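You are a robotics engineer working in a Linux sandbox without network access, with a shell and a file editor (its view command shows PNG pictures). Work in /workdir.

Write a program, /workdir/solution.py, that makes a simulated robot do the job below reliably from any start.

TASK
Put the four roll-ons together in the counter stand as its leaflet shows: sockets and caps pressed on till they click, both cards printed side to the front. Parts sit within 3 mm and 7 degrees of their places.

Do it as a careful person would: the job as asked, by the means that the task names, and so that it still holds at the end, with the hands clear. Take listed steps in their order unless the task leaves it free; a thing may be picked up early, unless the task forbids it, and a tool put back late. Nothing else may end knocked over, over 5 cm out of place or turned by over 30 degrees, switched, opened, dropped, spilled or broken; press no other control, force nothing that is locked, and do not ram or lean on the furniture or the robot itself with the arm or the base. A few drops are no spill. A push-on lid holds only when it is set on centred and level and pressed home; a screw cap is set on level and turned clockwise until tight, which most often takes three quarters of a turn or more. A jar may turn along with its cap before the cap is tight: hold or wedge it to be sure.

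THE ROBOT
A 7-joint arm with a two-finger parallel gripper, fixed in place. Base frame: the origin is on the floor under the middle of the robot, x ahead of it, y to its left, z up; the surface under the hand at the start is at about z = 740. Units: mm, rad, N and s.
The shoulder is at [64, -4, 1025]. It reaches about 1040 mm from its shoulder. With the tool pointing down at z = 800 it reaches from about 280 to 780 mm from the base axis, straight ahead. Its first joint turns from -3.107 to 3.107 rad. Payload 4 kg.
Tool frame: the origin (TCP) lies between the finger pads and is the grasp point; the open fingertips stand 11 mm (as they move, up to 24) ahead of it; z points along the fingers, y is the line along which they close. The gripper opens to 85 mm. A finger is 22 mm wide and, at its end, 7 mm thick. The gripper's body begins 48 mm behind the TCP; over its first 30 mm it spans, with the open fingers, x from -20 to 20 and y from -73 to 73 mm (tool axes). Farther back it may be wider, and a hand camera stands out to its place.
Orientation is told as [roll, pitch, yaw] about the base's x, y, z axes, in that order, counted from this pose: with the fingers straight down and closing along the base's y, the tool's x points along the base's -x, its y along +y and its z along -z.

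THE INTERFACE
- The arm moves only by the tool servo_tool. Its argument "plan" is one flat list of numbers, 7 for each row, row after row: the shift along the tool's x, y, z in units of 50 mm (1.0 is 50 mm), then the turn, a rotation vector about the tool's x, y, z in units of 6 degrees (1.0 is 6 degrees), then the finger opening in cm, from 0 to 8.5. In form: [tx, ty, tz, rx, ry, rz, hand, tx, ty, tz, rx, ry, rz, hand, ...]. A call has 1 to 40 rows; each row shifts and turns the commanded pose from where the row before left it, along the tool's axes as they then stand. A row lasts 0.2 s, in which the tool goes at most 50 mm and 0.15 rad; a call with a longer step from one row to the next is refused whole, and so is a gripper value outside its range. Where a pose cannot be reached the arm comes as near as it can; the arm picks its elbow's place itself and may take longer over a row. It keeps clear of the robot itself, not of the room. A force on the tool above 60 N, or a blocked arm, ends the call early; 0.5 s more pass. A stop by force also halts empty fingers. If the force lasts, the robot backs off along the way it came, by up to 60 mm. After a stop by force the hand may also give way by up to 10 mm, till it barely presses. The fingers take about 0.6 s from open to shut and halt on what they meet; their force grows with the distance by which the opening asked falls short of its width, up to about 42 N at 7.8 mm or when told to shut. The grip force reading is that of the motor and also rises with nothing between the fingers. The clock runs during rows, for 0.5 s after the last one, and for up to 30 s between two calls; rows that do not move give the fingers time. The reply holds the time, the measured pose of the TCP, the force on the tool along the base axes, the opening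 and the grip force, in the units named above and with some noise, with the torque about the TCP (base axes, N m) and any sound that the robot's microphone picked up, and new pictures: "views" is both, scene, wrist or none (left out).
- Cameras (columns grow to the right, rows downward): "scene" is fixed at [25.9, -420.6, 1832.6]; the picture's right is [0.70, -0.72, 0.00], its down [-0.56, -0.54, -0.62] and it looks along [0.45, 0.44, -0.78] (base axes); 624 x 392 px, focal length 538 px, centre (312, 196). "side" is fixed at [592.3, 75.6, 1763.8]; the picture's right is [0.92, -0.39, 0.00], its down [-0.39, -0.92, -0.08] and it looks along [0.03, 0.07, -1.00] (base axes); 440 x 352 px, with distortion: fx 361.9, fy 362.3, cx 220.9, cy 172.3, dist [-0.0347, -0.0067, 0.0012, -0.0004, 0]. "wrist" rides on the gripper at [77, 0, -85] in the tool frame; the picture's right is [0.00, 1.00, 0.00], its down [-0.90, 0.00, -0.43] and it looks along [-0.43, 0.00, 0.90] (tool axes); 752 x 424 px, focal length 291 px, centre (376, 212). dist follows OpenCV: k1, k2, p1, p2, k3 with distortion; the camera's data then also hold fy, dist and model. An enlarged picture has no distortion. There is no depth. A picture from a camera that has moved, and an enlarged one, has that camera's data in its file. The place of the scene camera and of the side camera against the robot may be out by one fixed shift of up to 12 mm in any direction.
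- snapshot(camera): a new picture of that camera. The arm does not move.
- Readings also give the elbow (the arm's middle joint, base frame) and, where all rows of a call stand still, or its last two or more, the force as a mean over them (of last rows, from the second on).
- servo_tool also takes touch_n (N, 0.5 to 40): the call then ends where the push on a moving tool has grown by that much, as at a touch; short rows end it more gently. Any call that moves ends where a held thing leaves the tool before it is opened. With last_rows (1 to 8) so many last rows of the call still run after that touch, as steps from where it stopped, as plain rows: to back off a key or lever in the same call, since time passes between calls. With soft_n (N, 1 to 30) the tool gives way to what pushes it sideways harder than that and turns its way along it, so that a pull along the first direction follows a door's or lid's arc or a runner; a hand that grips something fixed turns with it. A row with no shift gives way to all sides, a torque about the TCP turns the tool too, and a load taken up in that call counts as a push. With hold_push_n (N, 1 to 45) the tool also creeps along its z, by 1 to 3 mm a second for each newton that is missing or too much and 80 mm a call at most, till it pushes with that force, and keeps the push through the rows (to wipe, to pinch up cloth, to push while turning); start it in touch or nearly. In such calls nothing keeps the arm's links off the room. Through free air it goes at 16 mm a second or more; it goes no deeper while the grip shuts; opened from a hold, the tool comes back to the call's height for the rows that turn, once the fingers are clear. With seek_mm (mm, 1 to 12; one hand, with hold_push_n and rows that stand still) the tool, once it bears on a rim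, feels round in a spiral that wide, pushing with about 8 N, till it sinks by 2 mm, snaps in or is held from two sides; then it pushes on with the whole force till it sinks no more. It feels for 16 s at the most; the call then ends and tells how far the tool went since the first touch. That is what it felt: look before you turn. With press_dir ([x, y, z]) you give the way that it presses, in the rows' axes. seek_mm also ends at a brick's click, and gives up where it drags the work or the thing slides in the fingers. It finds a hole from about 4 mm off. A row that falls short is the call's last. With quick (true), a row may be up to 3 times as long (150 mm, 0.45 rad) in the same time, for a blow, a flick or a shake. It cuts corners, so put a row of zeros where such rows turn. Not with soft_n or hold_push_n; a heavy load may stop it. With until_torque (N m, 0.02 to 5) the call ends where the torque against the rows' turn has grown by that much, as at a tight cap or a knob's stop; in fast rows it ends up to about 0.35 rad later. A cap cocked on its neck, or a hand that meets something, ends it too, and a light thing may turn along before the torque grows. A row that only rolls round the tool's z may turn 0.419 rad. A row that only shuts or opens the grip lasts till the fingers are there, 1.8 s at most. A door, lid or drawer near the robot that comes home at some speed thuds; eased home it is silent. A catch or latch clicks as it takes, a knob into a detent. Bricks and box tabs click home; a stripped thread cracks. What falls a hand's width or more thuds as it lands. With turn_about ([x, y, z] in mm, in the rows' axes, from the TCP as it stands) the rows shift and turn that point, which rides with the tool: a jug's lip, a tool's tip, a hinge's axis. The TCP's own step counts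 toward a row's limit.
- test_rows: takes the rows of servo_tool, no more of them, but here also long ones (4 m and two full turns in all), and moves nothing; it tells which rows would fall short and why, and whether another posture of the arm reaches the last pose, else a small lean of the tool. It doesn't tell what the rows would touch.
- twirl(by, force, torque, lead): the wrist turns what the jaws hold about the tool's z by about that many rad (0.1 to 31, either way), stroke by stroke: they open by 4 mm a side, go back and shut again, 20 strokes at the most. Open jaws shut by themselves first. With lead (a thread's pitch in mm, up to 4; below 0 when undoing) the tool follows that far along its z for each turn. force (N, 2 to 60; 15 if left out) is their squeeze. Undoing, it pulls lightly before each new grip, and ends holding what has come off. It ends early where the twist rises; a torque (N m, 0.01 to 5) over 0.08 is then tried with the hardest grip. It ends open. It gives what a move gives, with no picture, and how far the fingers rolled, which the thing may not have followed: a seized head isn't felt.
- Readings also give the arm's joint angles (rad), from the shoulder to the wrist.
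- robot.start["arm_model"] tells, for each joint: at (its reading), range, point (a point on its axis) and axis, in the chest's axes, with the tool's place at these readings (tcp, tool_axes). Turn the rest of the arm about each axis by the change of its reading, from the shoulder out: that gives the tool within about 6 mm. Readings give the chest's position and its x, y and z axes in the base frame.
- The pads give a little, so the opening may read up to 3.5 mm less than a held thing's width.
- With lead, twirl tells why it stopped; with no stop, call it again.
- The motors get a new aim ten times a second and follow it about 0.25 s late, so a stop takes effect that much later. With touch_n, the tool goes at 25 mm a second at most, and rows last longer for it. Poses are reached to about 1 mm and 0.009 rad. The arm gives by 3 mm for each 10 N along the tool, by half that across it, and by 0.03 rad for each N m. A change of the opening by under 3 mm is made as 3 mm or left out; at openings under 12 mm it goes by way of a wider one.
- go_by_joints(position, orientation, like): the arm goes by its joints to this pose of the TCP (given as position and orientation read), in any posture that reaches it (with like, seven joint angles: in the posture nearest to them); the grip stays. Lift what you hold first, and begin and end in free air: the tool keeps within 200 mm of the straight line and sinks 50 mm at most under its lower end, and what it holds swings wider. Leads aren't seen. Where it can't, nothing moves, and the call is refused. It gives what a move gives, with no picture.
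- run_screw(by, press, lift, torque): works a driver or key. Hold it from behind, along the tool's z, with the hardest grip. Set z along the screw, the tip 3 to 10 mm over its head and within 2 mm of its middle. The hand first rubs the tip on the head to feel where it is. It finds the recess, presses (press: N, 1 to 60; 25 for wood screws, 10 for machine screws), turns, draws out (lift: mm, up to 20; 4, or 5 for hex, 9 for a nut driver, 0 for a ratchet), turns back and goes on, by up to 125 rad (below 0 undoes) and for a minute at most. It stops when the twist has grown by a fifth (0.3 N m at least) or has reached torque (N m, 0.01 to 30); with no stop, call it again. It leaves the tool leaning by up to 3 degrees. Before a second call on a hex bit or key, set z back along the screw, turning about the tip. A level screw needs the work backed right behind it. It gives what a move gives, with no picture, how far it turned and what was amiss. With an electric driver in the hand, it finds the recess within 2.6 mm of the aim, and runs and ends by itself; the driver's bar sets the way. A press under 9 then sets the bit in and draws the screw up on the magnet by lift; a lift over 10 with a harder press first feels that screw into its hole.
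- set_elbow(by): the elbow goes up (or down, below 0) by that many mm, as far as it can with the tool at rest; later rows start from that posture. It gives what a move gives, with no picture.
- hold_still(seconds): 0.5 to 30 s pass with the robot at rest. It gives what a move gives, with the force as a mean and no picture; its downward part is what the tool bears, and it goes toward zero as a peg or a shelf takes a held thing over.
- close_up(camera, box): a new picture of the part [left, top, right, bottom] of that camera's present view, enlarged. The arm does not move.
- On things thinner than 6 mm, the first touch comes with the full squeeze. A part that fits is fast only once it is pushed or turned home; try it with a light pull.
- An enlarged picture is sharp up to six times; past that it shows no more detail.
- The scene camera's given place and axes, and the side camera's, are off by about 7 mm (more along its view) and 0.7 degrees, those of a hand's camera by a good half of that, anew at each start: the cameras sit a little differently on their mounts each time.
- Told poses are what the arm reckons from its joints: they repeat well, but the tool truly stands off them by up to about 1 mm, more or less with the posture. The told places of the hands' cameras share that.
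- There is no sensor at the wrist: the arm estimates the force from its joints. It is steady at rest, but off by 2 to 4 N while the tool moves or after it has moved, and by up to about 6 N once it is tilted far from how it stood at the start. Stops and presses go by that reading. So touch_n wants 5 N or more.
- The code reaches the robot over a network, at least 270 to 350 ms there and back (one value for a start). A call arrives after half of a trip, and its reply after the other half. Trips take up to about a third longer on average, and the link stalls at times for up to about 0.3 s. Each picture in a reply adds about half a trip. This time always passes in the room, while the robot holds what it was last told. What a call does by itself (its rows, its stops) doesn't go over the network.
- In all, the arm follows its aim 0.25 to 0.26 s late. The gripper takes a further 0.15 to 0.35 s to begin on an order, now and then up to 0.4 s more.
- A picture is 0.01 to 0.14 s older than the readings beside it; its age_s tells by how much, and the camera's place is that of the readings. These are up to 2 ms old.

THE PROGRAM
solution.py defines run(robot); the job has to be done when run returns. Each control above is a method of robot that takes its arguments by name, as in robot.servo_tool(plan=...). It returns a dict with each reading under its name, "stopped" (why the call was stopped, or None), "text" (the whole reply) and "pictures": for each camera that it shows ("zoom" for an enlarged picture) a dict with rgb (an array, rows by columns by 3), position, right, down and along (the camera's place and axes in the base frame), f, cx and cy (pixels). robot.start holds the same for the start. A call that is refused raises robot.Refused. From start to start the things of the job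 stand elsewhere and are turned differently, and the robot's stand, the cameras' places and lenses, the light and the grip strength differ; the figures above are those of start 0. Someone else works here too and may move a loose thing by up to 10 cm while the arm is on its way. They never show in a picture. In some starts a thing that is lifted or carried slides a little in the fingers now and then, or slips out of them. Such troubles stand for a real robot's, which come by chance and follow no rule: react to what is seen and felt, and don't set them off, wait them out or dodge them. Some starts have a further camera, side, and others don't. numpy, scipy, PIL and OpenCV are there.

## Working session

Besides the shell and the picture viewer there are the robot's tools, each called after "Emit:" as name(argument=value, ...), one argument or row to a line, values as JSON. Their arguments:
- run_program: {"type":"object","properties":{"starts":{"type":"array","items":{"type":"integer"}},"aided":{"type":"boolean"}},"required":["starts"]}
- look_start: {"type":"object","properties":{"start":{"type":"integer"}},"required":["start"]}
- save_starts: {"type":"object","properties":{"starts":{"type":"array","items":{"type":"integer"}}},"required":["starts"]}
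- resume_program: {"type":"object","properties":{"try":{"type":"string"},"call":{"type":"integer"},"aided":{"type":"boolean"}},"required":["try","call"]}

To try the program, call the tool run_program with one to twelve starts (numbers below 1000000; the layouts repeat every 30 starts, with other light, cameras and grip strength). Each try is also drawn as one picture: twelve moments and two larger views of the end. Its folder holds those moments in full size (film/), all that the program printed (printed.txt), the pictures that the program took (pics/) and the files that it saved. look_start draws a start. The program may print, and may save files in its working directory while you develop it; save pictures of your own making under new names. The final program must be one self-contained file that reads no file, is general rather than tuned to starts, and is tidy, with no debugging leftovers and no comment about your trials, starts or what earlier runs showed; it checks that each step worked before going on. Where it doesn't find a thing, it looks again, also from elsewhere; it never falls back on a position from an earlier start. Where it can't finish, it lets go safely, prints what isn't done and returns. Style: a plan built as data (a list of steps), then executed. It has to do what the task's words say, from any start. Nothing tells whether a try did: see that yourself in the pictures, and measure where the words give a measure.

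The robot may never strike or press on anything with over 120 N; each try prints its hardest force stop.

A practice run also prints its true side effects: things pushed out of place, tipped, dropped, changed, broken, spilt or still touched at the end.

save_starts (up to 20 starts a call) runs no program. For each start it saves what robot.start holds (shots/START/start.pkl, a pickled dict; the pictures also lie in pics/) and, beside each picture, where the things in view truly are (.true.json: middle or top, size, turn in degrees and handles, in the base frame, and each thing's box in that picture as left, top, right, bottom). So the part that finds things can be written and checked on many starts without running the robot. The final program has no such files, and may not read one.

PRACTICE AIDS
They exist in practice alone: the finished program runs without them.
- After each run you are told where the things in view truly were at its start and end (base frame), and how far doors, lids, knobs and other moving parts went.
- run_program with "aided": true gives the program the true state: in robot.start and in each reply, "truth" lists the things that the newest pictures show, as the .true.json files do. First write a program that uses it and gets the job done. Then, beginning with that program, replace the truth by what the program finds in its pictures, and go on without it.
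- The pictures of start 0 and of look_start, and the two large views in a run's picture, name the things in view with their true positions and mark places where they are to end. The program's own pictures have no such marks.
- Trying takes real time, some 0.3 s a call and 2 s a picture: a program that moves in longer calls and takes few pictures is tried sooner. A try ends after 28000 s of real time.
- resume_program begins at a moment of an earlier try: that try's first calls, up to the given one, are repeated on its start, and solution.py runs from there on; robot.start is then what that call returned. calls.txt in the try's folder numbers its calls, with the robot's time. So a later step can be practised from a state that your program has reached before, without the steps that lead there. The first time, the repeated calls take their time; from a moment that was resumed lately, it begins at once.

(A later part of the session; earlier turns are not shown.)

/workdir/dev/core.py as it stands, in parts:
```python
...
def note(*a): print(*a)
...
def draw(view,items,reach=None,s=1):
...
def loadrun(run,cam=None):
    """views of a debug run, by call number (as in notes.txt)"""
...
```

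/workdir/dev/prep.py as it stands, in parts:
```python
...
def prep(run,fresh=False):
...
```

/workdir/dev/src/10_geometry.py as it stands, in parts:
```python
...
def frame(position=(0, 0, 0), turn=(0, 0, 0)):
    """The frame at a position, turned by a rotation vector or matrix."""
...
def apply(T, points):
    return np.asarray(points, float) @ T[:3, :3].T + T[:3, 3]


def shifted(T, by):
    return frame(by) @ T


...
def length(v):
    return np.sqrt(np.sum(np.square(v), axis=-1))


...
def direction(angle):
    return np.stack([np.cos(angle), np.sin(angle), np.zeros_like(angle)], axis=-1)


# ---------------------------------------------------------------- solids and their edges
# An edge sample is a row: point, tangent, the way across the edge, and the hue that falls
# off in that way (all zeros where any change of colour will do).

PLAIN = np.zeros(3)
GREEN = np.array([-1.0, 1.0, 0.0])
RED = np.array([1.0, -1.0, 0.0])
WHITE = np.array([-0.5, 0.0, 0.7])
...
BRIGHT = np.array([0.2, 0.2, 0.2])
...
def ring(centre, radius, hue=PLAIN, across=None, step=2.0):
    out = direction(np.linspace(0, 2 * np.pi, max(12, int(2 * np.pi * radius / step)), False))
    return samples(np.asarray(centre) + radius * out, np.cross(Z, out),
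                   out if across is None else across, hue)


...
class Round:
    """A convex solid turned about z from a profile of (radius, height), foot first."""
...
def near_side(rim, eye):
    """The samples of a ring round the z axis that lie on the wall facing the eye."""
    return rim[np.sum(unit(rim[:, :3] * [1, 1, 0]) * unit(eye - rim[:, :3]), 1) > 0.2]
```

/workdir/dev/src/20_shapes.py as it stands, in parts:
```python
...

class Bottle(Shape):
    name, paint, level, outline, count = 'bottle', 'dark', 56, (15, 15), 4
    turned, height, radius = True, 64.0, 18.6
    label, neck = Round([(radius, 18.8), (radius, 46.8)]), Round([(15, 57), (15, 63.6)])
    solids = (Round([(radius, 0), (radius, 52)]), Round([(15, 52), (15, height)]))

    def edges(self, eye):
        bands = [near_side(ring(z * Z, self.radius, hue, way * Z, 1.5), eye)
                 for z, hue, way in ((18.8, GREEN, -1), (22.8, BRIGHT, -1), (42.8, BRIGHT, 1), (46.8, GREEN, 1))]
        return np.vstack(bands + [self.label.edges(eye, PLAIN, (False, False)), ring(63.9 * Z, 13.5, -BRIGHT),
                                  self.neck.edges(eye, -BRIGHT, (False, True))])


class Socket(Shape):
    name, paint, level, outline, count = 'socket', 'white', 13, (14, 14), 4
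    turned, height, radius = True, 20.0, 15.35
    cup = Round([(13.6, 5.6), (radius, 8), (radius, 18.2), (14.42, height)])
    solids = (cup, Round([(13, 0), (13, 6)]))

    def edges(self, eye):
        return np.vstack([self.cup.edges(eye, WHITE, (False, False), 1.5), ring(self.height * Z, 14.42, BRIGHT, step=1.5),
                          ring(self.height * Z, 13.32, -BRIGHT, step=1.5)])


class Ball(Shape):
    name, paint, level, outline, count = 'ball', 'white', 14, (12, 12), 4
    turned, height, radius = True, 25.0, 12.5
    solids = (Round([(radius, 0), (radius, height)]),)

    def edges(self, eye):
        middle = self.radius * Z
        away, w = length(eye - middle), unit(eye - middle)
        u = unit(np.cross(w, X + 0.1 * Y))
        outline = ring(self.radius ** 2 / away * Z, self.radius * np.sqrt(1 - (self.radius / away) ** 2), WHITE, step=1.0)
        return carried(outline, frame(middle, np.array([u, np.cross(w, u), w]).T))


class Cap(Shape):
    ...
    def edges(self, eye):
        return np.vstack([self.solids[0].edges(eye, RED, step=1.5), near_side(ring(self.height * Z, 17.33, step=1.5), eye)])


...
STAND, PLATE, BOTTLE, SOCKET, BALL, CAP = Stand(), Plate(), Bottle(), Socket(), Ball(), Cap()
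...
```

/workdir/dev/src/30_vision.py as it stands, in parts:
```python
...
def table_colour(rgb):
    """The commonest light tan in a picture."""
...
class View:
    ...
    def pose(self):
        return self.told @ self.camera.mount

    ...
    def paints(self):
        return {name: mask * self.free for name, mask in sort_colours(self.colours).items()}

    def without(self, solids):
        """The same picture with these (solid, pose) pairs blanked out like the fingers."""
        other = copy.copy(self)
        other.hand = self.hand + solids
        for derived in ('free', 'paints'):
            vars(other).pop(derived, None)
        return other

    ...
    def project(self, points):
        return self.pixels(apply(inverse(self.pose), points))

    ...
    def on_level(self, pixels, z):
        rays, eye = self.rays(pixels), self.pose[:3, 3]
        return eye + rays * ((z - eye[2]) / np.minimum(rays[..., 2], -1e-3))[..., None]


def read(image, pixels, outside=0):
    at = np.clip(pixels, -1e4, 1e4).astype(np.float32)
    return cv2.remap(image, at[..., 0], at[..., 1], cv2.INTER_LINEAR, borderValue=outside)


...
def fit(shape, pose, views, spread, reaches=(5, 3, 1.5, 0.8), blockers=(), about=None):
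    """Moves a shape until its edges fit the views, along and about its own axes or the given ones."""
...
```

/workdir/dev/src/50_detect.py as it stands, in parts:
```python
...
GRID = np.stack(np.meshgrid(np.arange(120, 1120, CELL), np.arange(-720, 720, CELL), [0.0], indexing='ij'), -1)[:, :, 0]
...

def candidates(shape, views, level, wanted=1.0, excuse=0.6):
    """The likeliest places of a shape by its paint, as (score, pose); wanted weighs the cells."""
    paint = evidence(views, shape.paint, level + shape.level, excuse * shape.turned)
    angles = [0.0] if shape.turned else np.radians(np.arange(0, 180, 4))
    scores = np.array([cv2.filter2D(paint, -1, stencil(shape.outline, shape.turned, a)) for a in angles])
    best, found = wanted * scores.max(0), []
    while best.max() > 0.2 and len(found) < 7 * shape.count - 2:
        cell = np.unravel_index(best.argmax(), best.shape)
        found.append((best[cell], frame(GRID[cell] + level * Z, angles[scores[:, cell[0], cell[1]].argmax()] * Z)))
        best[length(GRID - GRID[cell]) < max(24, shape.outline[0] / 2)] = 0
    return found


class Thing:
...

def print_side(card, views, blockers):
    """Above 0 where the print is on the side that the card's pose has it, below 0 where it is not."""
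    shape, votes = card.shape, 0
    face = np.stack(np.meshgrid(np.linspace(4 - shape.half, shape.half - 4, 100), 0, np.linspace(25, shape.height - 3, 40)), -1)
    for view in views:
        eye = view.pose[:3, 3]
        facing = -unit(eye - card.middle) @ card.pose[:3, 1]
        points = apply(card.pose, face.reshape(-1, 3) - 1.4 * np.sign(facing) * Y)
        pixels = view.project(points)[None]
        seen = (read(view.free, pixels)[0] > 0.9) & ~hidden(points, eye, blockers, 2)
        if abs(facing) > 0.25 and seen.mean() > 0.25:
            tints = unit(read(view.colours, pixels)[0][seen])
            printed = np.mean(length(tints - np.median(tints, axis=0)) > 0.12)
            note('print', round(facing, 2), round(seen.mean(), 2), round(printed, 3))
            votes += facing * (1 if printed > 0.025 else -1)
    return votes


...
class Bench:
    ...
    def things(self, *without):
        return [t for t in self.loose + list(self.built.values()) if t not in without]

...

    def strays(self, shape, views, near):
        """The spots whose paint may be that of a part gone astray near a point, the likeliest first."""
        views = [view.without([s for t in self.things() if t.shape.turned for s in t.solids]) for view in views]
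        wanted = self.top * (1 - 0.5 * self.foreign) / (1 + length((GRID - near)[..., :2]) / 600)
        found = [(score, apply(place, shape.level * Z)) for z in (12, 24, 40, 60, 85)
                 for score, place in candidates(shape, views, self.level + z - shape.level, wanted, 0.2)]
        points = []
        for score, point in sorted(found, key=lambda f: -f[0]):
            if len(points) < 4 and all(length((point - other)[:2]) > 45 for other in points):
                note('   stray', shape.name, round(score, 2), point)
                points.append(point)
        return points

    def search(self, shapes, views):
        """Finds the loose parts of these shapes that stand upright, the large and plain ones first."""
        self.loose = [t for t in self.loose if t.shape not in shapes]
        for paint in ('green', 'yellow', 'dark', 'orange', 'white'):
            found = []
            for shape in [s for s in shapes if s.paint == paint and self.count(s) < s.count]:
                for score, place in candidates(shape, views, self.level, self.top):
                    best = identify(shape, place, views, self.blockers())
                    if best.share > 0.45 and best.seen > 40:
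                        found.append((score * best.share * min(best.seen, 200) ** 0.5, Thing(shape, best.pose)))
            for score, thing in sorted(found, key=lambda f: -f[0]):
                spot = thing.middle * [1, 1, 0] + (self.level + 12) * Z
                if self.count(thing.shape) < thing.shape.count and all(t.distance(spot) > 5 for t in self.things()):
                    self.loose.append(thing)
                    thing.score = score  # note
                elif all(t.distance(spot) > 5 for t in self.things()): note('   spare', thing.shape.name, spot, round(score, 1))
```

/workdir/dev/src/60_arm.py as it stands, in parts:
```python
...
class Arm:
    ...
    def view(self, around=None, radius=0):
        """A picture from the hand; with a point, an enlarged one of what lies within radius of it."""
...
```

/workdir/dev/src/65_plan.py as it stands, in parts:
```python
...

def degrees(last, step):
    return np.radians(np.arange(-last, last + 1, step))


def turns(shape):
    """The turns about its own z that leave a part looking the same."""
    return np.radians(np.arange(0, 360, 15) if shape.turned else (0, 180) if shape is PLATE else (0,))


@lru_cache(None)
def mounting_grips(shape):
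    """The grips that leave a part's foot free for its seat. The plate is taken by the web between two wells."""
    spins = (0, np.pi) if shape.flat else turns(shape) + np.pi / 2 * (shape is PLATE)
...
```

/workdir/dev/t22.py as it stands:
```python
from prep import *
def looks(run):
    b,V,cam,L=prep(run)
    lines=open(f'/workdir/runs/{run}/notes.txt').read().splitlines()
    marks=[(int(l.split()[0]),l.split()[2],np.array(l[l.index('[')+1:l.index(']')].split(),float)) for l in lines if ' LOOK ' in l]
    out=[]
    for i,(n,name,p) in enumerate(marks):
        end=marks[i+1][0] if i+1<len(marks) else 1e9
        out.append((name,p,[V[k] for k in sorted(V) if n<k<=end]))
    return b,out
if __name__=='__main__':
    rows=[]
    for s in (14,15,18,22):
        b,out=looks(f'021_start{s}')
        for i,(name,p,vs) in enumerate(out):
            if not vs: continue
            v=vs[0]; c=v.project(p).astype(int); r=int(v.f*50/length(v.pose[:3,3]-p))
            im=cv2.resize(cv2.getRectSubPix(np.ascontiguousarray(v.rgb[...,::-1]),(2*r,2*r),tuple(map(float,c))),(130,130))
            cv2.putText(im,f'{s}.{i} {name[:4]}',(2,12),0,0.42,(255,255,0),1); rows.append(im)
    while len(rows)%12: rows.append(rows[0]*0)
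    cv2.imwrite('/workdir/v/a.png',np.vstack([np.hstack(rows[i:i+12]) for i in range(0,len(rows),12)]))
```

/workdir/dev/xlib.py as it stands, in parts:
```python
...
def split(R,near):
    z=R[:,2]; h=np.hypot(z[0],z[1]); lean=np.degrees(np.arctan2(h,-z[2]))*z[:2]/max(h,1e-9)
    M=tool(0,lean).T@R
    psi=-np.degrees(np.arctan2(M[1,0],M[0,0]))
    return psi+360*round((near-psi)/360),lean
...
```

View /workdir/v/a.png

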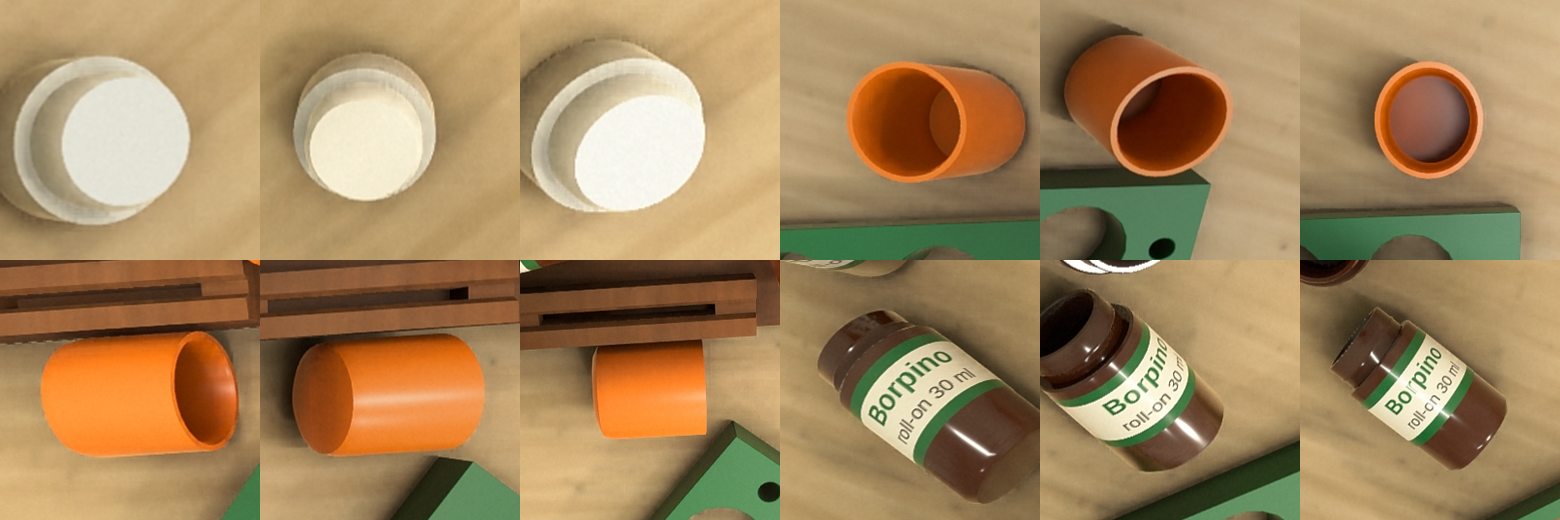

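```bash
cd /workdir/dev; python3 - <<'E'
s=open('src/20_shapes.py').read()
old=s[s.index("class Bottle(Shape):"):s.index("class Ball(Shape):")]
new='''class Bottle(Shape):
    name, paint, level, outline, count = 'bottle', 'dark', 56, (15, 15), 4
    turned, height, radius = True, 64.0, 18.6
    foot, label = Round([(17.4, 0), (radius, 2), (radius, 18.8)]), Round([(radius, 18.8), (radius, 46.8)])
    neck = Round([(15, 57), (15, 63.6)])
    solids = (Round([(radius, 0), (radius, 52)]), Round([(15, 52), (15, height)]))

    def edges(self, eye):
        found = [near_side(ring(z * Z, self.radius, hue, way * Z, 1.5), eye)
                 for z, hue, way in ((18.8, GREEN, -1), (22.8, BRIGHT, -1), (42.8, BRIGHT, 1), (46.8, GREEN, 1))]
        found += [self.label.edges(eye, PLAIN, (False, False)), self.neck.edges(eye, -BRIGHT, (False, True))]
        steep = eye[2] - self.height > 0.7 * length(eye[:2])
        return np.vstack(found + [ring(63.9 * Z, 13.5, -BRIGHT) if steep else self.foot.edges(eye, -BRIGHT, (True, False))])


class Socket(Shape):
    name, paint, level, outline, count = 'socket', 'white', 13, (14, 14), 4
    turned, height, radius = True, 20.0, 15.35
    cup, plug = Round([(13.6, 5.6), (radius, 8), (radius, 18.2), (14.42, height)]), Round([(12.2, 0), (12.6, 8)])
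    solids = (cup, Round([(13, 0), (13, 6)]))

    def edges(self, eye):
        rim = ring(self.height * Z, 14.42, BRIGHT, step=1.5)
        if eye[2] > self.height:
            return np.vstack([self.cup.edges(eye, WHITE, (False, False), 1.5), rim, ring(self.height * Z, 13.32, -BRIGHT, step=1.5)])
        return np.vstack([self.cup.edges(eye, PLAIN, (False, True), 1.5), ring(0 * Z, 12.2, step=1.5),
                          near_side(ring(8 * Z, self.radius, step=1.5), eye)])


'''
s=s.replace(old,new)
s=s.replace("""        return np.vstack([self.solids[0].edges(eye, RED, step=1.5), near_side(ring(self.height * Z, 17.33, step=1.5), eye)])""",
"""        top, mouth = near_side(ring(self.height * Z, 17.33, step=1.5), eye), ring(0.6 * Z, 16.3, -BRIGHT, step=1.5)
        return np.vstack([self.solids[0].edges(eye, RED, step=1.5), top if eye[2] > 0 else mouth])""")
open('src/20_shapes.py','w').write(s)

s=open('src/50_detect.py').read()
s=s.replace("def candidates(shape, views, level, wanted=1.0, excuse=0.6):","def candidates(shape, views, level, wanted=1.0, excuse=0.6):")
old=s[s.index("    def strays("):s.index("    def search(")]
new='''    def unexplained(self, views):
        return [view.without([solid for t in self.things() if t.shape.turned for solid in t.solids]) for view in views]

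    def strays(self, shape, views, near):
        """The spots whose paint may be that of a part gone astray near a point, the likeliest first."""
        views, look = self.unexplained(views), BALL if shape is BOTTLE else shape
        wanted = self.top * (1 - 0.5 * self.foreign) / (1 + length((GRID - near)[..., :2]) / 600)
        found = [(score, apply(place, look.level * Z)) for z in (12, 24, 40, 60, 85)
                 for score, place in candidates(look, views, self.level + z - look.level, wanted, 0.2)]
        points = []
        for score, point in sorted(found, key=lambda f: -f[0]):
            if len(points) < 5 and all(length((point - other)[:2]) > 30 for other in points):
                note('   stray', shape.name, round(score, 2), point)
                points.append(point)
        return points

    def examine(self, shape, point, views):
        """The part of this shape that lies near a point in whatever way, or None."""
        views = self.unexplained(views)
        if shape.turned:
            middles = [painted_middle(point * [1, 1, 0] + self.level * Z, 'white' if shape is BOTTLE else shape.paint, views)]
            axes = [Z] if shape is BALL else [Z, -Z] + [np.cos(up) * way + np.sin(up) * Z for up in degrees(50, 50)
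                                                        for way in direction(degrees(180, 30)[1:])]
            starts = [along(middle, axis) for middle in middles for axis in axes]
        else:
            starts = [shifted(place, shape.height / 2 * Z) for z in (0, 16, 32)
                      for _, place in candidates(shape, views, self.level + z, length((GRID - point)[..., :2]) < 60)]
        spread = (8, 8, 8, *(0.3 * (shape is not BALL),) * 2, 0.2 * (not shape.turned))
        fits = [fit(shape, start @ frame(-shape.height / 2 * Z), views, spread, (8, 5, 3, 2), about=start) for start in starts]
        fits = sorted(fits, key=merit)[-8:]
        fits = [fit(shape, f.pose, views, np.multiply(spread, 0.4), (3, 2, 1.2, 0.8), about=f.pose @ frame(shape.height / 2 * Z)) for f in fits]
        for f in sorted(fits, key=merit)[::-1][:8]:
            note('      ', round(f.share, 2), f.seen, round(merit(f), 1), Thing(shape, f.pose).middle, f.pose[:3, 2].round(2).tolist())
        best = max(fits, key=merit, default=None)
        if best is None or best.share < 0.5:
            return None
        return Thing(shape, along(best.pose[:3, 3], best.pose[:3, 2]) if shape.turned else best.pose)

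'''
s=s.replace(old,new)
s=s.replace('''def print_side(''','''def painted_middle(spot, paint, views):
    """The middle of the largest body over a spot on the table that has this paint in every view."""
    cells = spot + np.moveaxis(np.mgrid[-36:37:3, -36:37:3, 2:110:3], 0, -1)
    flat = cells.reshape(len(cells), -1, 3)
    painted = sum(read(v.paints[paint], v.project(flat)) for v in views).reshape(cells.shape[:3])
    weight = ndimage.gaussian_filter(painted, 3) * (1 - length((cells - spot)[..., :2]) / 150)
    body = ndimage.label(weight > 0.75 * weight.max())[0]
    return cells[body == body.flat[weight.argmax()]].mean(0)


def merit(found):
    return (found.share - 0.3) * found.seen ** 0.25


def print_side(''')
open('src/50_detect.py','w').write(s)
s=open('src/10_geometry.py').read()
s=s.replace('''

# ---------------------------------------------------------------- solids''','''

def degrees(last, step):
    return np.radians(np.arange(-last, last + 1, step))


def along(position, axis):
    """The frame at a position that has this z axis and a level y axis."""
    return frame(position, np.arctan2(axis[1], axis[0]) * Z) @ frame(turn=np.arccos(np.clip(axis[2], -1, 1)) * Y)


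# ---------------------------------------------------------------- solids''')
open('src/10_geometry.py','w').write(s)
s=open('src/65_plan.py').read()
s=s.replace('''def degrees(last, step):
    return np.radians(np.arange(-last, last + 1, step))


''','')
open('src/65_plan.py','w').write(s)
E
cat > t24.py <<'E'
from t22 import *
np.set_printoptions(precision=0)
S={'b':BOTTLE,'s':SOCKET,'c':CAP,'l':BALL}
cases=[(14,0,'c'),(14,3,'b'),(14,4,'s'),(14,5,'l'),(14,6,'l'),(14,6,'s'),(14,7,'c'),(14,8,'c'),(14,9,'c'),(15,0,'c'),(15,2,'b'),(15,4,'s'),(15,4,'l'),(15,5,'s'),(15,5,'l'),(15,7,'b'),(15,7,'s'),(15,8,'c'),(15,9,'c'),(18,0,'c'),(18,1,'b'),(18,3,'b'),(18,4,'s'),(18,6,'l'),(18,7,'c'),(18,8,'c'),(22,2,'b'),(22,3,'b'),(22,4,'s'),(22,5,'s'),(22,7,'c'),(22,8,'c'),(22,9,'c'),(22,11,'b'),(22,12,'b')]
if len(sys.argv)>1: cases=[c for c in cases if c[2] in sys.argv[1]]
import core
LOG=[]
core.note=lambda *a:LOG.append(a)
rows=[];cache={}
for s,i,k in cases:
    if s not in cache: cache={s:looks(f'021_start{s}')}
    b,out=cache[s]; name,p,vs=out[i]; b.loose=[]; LOG.clear()
    t=time.time(); th=b.examine(S[k],p,vs)
    ax=np.array(LOG[0][-1]); other=[l for l in LOG if np.array(l[-1])@ax<0.9][:1]
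    print(s,i,k,round(time.time()-t,1),th is not None,*LOG[0][1:],'| next',*(other[0][1:4]+other[0][-1:] if other else ()))
    v=vs[0]; im=draw(v,[(S[k],th.pose)] if th else []); c=v.project(th.middle if th else p); r=int(v.f*(45 if k in 'bc' else 28)/length(v.pose[:3,3]-p))
    im=cv2.resize(cv2.getRectSubPix(im,(2*r,2*r),tuple(map(float,c))),(170,170),interpolation=cv2.INTER_AREA); cv2.putText(im,f'{s}.{i} {k}',(2,12),0,0.42,(255,255,0),1); rows.append(im)
while len(rows)%9: rows.append(rows[0]*0)
cv2.imwrite('/workdir/v/a.png',np.vstack([np.hstack(rows[i:i+9]) for i in range(0,len(rows),9)]))
E
python3 t24.py
```

```text
14 0 c 2.4 True 0.81 447 2.4 [678.  42. 774.] [-0.0, 0.01, 1.0] | next 0.48 578 0.9 [0.02, -0.0, -1.0]
14 3 b 2.7 True 0.76 678 2.3 [452. 279. 759.] [0.17, -0.98, 0.0] | next 0.69 677 2.0 [-0.17, 0.98, -0.0]
14 4 s 2.1 True 0.91 547 3.0 [340. 254. 750.] [0.0, 0.0, 1.0] | next
14 5 l 0.1 False 0.37 234 0.3 [574. 281. 759.] [0.0, 0.0, 1.0] | next
14 6 l 0.1 True 0.91 234 2.4 [601. 141. 752.] [0.0, 0.0, 1.0] | next
14 6 s 2.0 False 0.39 413 0.4 [604. 142. 752.] [0.55, -0.36, -0.75] | next 0.39 409 0.4 [0.15, 0.6, -0.79]
14 7 c 1.9 True 0.9 377 2.6 [475. 201. 758.] [-0.0, -0.01, 1.0] | next 0.52 530 1.1 [0.01, 0.01, -1.0]
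14 8 c 2.1 True 0.72 540 2.0 [ 632. -183.  759.] [-1.0, 0.08, -0.0] | next 0.59 499 1.4 [1.0, -0.08, -0.0]
14 9 c 2.2 False 0.18 456 -0.6 [ 537. -367.  757.] [0.81, -0.03, 0.59] | next 0.18 577 -0.6 [0.42, -0.53, -0.73]
15 0 c 2.0 True 0.73 500 2.0 [596. -96. 775.] [0.28, -0.96, 0.02] | next 0.56 494 1.2 [-0.26, 0.97, 0.05]
15 2 b 2.5 True 0.76 678 2.3 [605.  11. 775.] [-0.18, 0.98, -0.0] | next 0.68 678 2.0 [0.18, -0.98, 0.0]
15 4 s 1.8 True 0.67 444 1.7 [ 326. -231.  750.] [0.02, -0.0, -1.0] | next 0.53 566 1.1 [0.11, 0.12, 0.99]
15 4 l 0.1 False 0.27 234 -0.1 [ 327. -233.  752.] [0.0, 0.0, 1.0] | next
15 5 s 1.9 True 0.95 547 3.2 [520. 194. 750.] [0.0, 0.0, 1.0] | next
15 5 l 0.1 False 0.17 234 -0.5 [520. 194. 760.] [0.0, 0.0, 1.0] | next
15 7 b 2.6 True 0.78 686 2.4 [381. 131. 759.] [0.29, 0.96, -0.0] | next 0.69 687 2.0 [-0.29, -0.96, 0.0]
15 7 s 2.0 False 0.37 410 0.3 [384. 131. 769.] [0.02, 0.68, -0.74] | next 0.37 432 0.3 [-0.57, 0.2, -0.8]
15 8 c 2.4 True 0.73 496 2.0 [538. -37. 759.] [0.0, 1.0, -0.02] | next 0.51 495 1.0 [0.0, -1.0, 0.03]
15 9 c 2.4 True 0.86 441 2.6 [512. 135. 759.] [0.01, -0.0, 1.0] | next 0.49 578 0.9 [-0.01, 0.01, -1.0]
18 0 c 2.7 True 0.76 529 2.2 [418. 109. 762.] [-0.0, -0.0, -1.0] | next 0.62 376 1.4 [-0.0, 0.02, 1.0]
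18 1 b 2.3 False 0.17 401 -0.6 [664. 178. 850.] [0.15, 0.56, -0.81] | next 0.16 415 -0.6 [0.14, -0.68, -0.72]
18 3 b 2.5 True 0.76 619 2.3 [633.  57. 780.] [0.97, 0.0, 0.24] | next 0.74 596 2.2 [-0.97, -0.0, -0.24]
18 4 s 1.8 True 0.91 560 3.0 [445. 266. 750.] [0.0, 0.0, 1.0] | next
18 6 l 0.1 True 0.99 234 2.7 [534.  20. 752.] [0.0, 0.0, 1.0] | next
18 7 c 2.0 True 0.71 499 2.0 [247. -77. 759.] [0.09, -1.0, -0.01] | next 0.6 497 1.4 [-0.08, 1.0, 0.01]
18 8 c 2.1 True 0.64 442 1.6 [623. 180. 774.] [0.01, -0.0, 1.0] | next 0.37 578 0.3 [0.0, 0.01, -1.0]
22 2 b 2.3 True 0.76 670 2.3 [612.  71. 774.] [0.62, -0.79, -0.0] | next 0.68 688 1.9 [-0.62, 0.79, 0.0]
22 3 b 3.5 True 0.79 677 2.5 [458.  91. 759.] [-0.02, -1.0, -0.0] | next 0.67 682 1.9 [0.02, 1.0, 0.0]
22 4 s 3.1 True 0.83 548 2.6 [376. 302. 750.] [0.0, 0.0, 1.0] | next
22 5 s 3.0 True 0.72 534 2.0 [417. 248. 750.] [0.0, 0.0, 1.0] | next
22 7 c 3.4 True 0.67 494 1.7 [453. 265. 759.] [-0.86, -0.51, -0.02] | next 0.62 454 1.5 [0.86, 0.51, 0.01]
22 8 c 3.5 True 0.61 455 1.4 [413. 286. 758.] [0.87, 0.5, 0.0] | next 0.59 536 1.4 [-0.87, -0.5, -0.0]
22 9 c 3.5 True 0.89 440 2.7 [ 494. -229.  758.] [0.0, 0.0, 1.0] | next 0.48 578 0.9 [0.01, -0.01, -1.0]
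22 11 b 4.2 True 0.73 685 2.2 [612.  71. 774.] [0.62, -0.79, -0.0] | next 0.67 689 1.9 [-0.62, 0.79, 0.0]
22 12 b 4.3 True 0.77 680 2.4 [458.  91. 759.] [-0.03, -1.0, -0.0] | next 0.69 679 2.0 [0.03, 1.0, -0.0]
```

View /workdir/v/a.png

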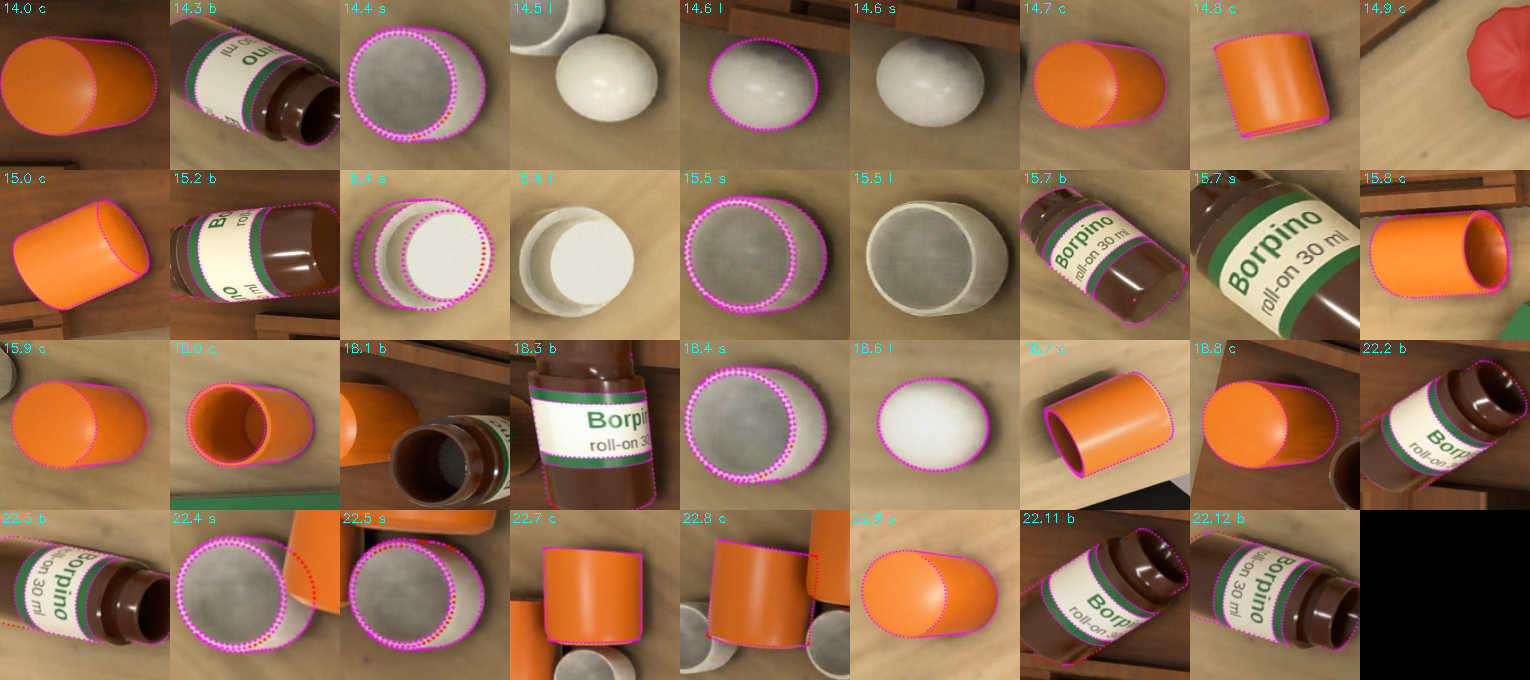

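```bash
cd /workdir/dev; cat > t25.py <<'E'
from prep import *
rows=[]
for run in ('019_start4','020_start1','020_start8','020_start10'):
    V,cam=loadrun(run); step=None
    for l in open(f'/workdir/runs/{run}/notes.txt'):
        w=l.split()
        if w[1]=='====': step=w[2]
        if w[1]=='seated' and step=='ball':
            v=V[int(w[0])]; im=cv2.resize(np.ascontiguousarray(v.rgb[:,164:588,::-1]),(190,190),interpolation=cv2.INTER_AREA); cv2.putText(im,' '.join(w[2:4]),(2,12),0,0.45,(255,255,0),1); rows.append(im)
while len(rows)%8: rows.append(rows[0]*0)
cv2.imwrite('/workdir/v/a.png',np.vstack([np.hstack(rows[i:i+8]) for i in range(0,len(rows),8)]))
E
python3 t25.py
```

```text
(no output)
```

View /workdir/v/a.png

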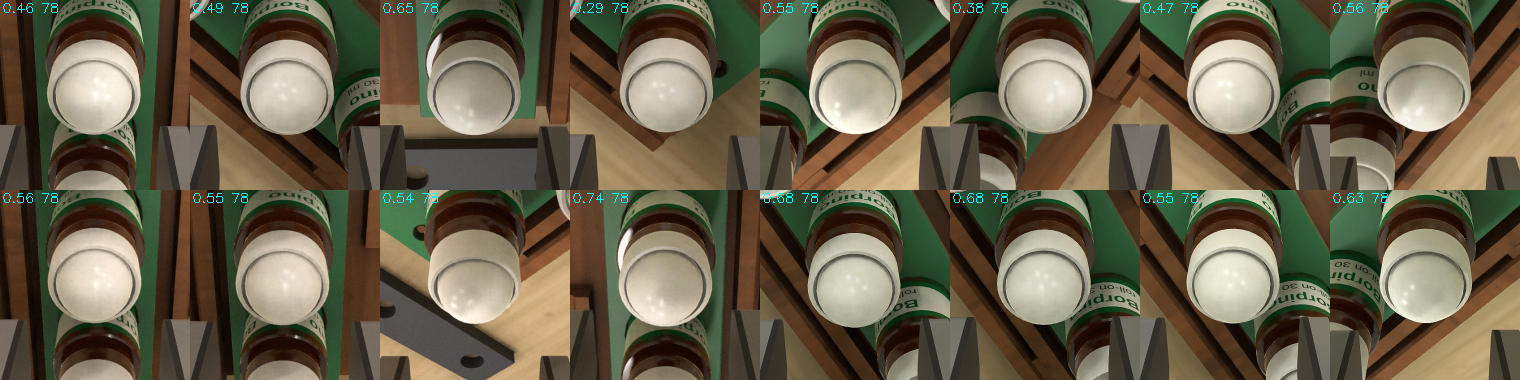

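```bash
cd /workdir/dev; cat > t25.py <<'E'
from prep import *
class Nested(Ball):
    def edges(self, eye):
        e=Ball.edges(self,eye); e[:,9:]=BRIGHT; return e
for run in ('019_start4','020_start1','020_start8','020_start10'):
    try: b,V,cam,L=prep(run)
    except Exception as e: print(e); continue
    step=None; res={'ball':[],'socket':[]}
    for l in open(f'/workdir/runs/{run}/notes.txt'):
        w=l.split()
        if w[1]=='====': step=w[2]
        if w[1]=='seated' and step in res:
            v=V[int(w[0])]; p=v.on_level(v.centre*0+v.size/2,b.level+72+(19 if step=='ball' else 10)); p[2]=b.level+72
            f=fit(SOCKET,frame(p),[v],(3,3,0,0,0,0)); seat=f.pose@frame(6.5*Z)
            res[step].append([round(fit(S,seat,[v],(1.5,1.5,1.5,0,0,0),(3,1.5,.8,.5)).share,2) for S in (BALL,Nested())]+[round(fit(Nested(),seat,[v],(.7,.7,.7,0,0,0),(1.5,.8,.5)).share,2)])
    print(run,np.array(res['ball']).T.tolist(),'empty',np.array(res['socket']).T.tolist())
E
python3 t25.py | grep -v -E "calib|stock"
```

```text
019_start4 [[0.47, 0.49, 0.64, 0.4], [0.46, 0.47, 0.67, 0.63], [0.4, 0.46, 0.68, 0.63]] empty [[0.33, 0.33, 0.36, 0.15], [0.35, 0.33, 0.37, 0.17], [0.33, 0.33, 0.37, 0.15]]
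020_start1 [[0.53, 0.4, 0.5, 0.55], [0.47, 0.37, 0.5, 0.55], [0.53, 0.4, 0.36, 0.55]] empty [[0.41, 0.33, 0.29, 0.28], [0.42, 0.33, 0.29, 0.28], [0.31, 0.19, 0.22, 0.18]]
020_start8 [[0.6, 0.58, 0.55, 0.74], [0.58, 0.51, 0.56, 0.58], [0.42, 0.42, 0.56, 0.72]] empty [[0.17, 0.15, 0.31, 0.33], [0.15, 0.15, 0.29, 0.32], [0.15, 0.15, 0.24, 0.33]]
020_start10 [[0.35, 0.44, 0.51, 0.63], [0.69, 0.69, 0.53, 0.63], [0.69, 0.69, 0.62, 0.63]] empty [[0.33, 0.15, 0.17, 0.27], [0.33, 0.15, 0.15, 0.15], [0.35, 0.17, 0.15, 0.17]]
```

```bash
cd /workdir/dev; cat > t25.py <<'E'
from prep import *
for run in ('019_start4','020_start1','020_start8','020_start10','017_start11','017_start12','017_start8','017_start1','017_start4'):
    V,cam=loadrun(run); cam.table_colour=table_colour(V[min(V)].rgb)
    step=None; res={'ball':[],'socket':[]}
    for l in open(f'/workdir/runs/{run}/notes.txt'):
        w=l.split()
        if len(w)>1 and w[1]=='====': step=w[2]
        if len(w)>1 and w[1]=='seated' and step in res and int(w[0]) in V:
            v=V[int(w[0])]; p=v.on_level(v.size/2,740+72+(19 if step=='ball' else 10)); p[2]=740+72
            f=fit(SOCKET,frame(p),[v],(3,3,0,0,0,0)); seat=f.pose@frame(6.5*Z)
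            br=lambda pts,q:np.percentile(read(v.colours,v.project(apply(seat,pts))[None])[0].mean(1),q)
            inner=np.vstack([ring(13.5*Z,r)[:,:3] for r in (3,6)])
            rim=ring(13.5*Z,13.9)[:,:3]
            res[step].append([round(float(x),2) for x in (br(inner,50),br(inner,50)/br(rim,50),br(inner,50)/br(rim,85))])
    print(run,np.array(res['ball']).T.tolist(),'\n    empty',np.array(res['socket']).T.tolist())
E
python3 t25.py | grep -v -E "calib|stock"
```

```text
019_start4 [[1.74, 1.62, 1.24, 1.53], [1.35, 1.28, 1.09, 1.31], [1.08, 1.15, 0.93, 1.13]] 
    empty [[0.72, 0.69, 0.77, 1.06], [0.56, 0.57, 0.57, 0.73], [0.49, 0.53, 0.53, 0.65]]
020_start1 [[1.3, 1.55, 1.55, 1.33], [1.16, 1.25, 1.21, 1.1], [0.9, 1.08, 1.12, 0.95]] 
    empty [[0.84, 0.94, 0.95, 1.01], [0.74, 0.79, 0.75, 0.68], [0.6, 0.61, 0.58, 0.62]]
020_start8 [[1.64, 1.54, 1.27, 1.27], [1.3, 1.27, 0.91, 0.89], [1.13, 1.14, 0.76, 0.8]] 
    empty [[0.81, 0.7, 0.78, 0.91], [0.6, 0.58, 0.54, 0.56], [0.56, 0.55, 0.5, 0.52]]
020_start10 [[1.44, 1.45, 1.55, 1.22], [1.29, 1.3, 1.27, 0.93], [1.16, 1.19, 1.18, 0.8]] 
    empty [[0.79, 0.96, 0.89, 0.82], [0.5, 0.74, 0.74, 0.62], [0.49, 0.7, 0.68, 0.57]]
017_start11 [[1.23, 1.41, 1.43, 1.51], [1.28, 1.48, 1.44, 1.34], [1.07, 1.01, 1.01, 1.12]] 
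    empty [[0.83, 0.83, 0.8, 0.86], [0.68, 0.69, 0.7, 0.73], [0.62, 0.62, 0.6, 0.65]]
017_start12 [[1.49, 1.38, 1.09, 1.54], [1.24, 1.22, 1.15, 1.11], [1.16, 1.02, 0.81, 1.01]] 
    empty [[0.97, 0.76, 0.92, 0.82], [0.76, 0.64, 0.75, 0.74], [0.71, 0.53, 0.7, 0.57]]
017_start8 [[1.48, 1.15, 1.41, 1.19], [1.29, 0.88, 1.24, 0.89], [1.16, 0.79, 1.18, 0.8]] 
    empty [[0.65, 0.86, 0.68, 0.87], [0.52, 0.63, 0.52, 0.55], [0.45, 0.55, 0.46, 0.52]]
017_start1 [[1.69, 1.57, 1.35, 1.34], [1.21, 1.14, 0.96, 1.08], [1.08, 1.0, 0.77, 0.91]] 
    empty [[0.92, 0.86, 0.89, 0.92], [0.71, 0.75, 0.76, 0.71], [0.61, 0.61, 0.58, 0.61]]
017_start4 [[1.24, 1.56, 1.22, 1.58], [1.22, 1.19, 1.02, 1.3], [1.01, 1.08, 0.87, 1.06]] 
    empty [[0.89, 0.76, 0.76, 0.76], [0.68, 0.69, 0.56, 0.6], [0.55, 0.5, 0.52, 0.53]]
```

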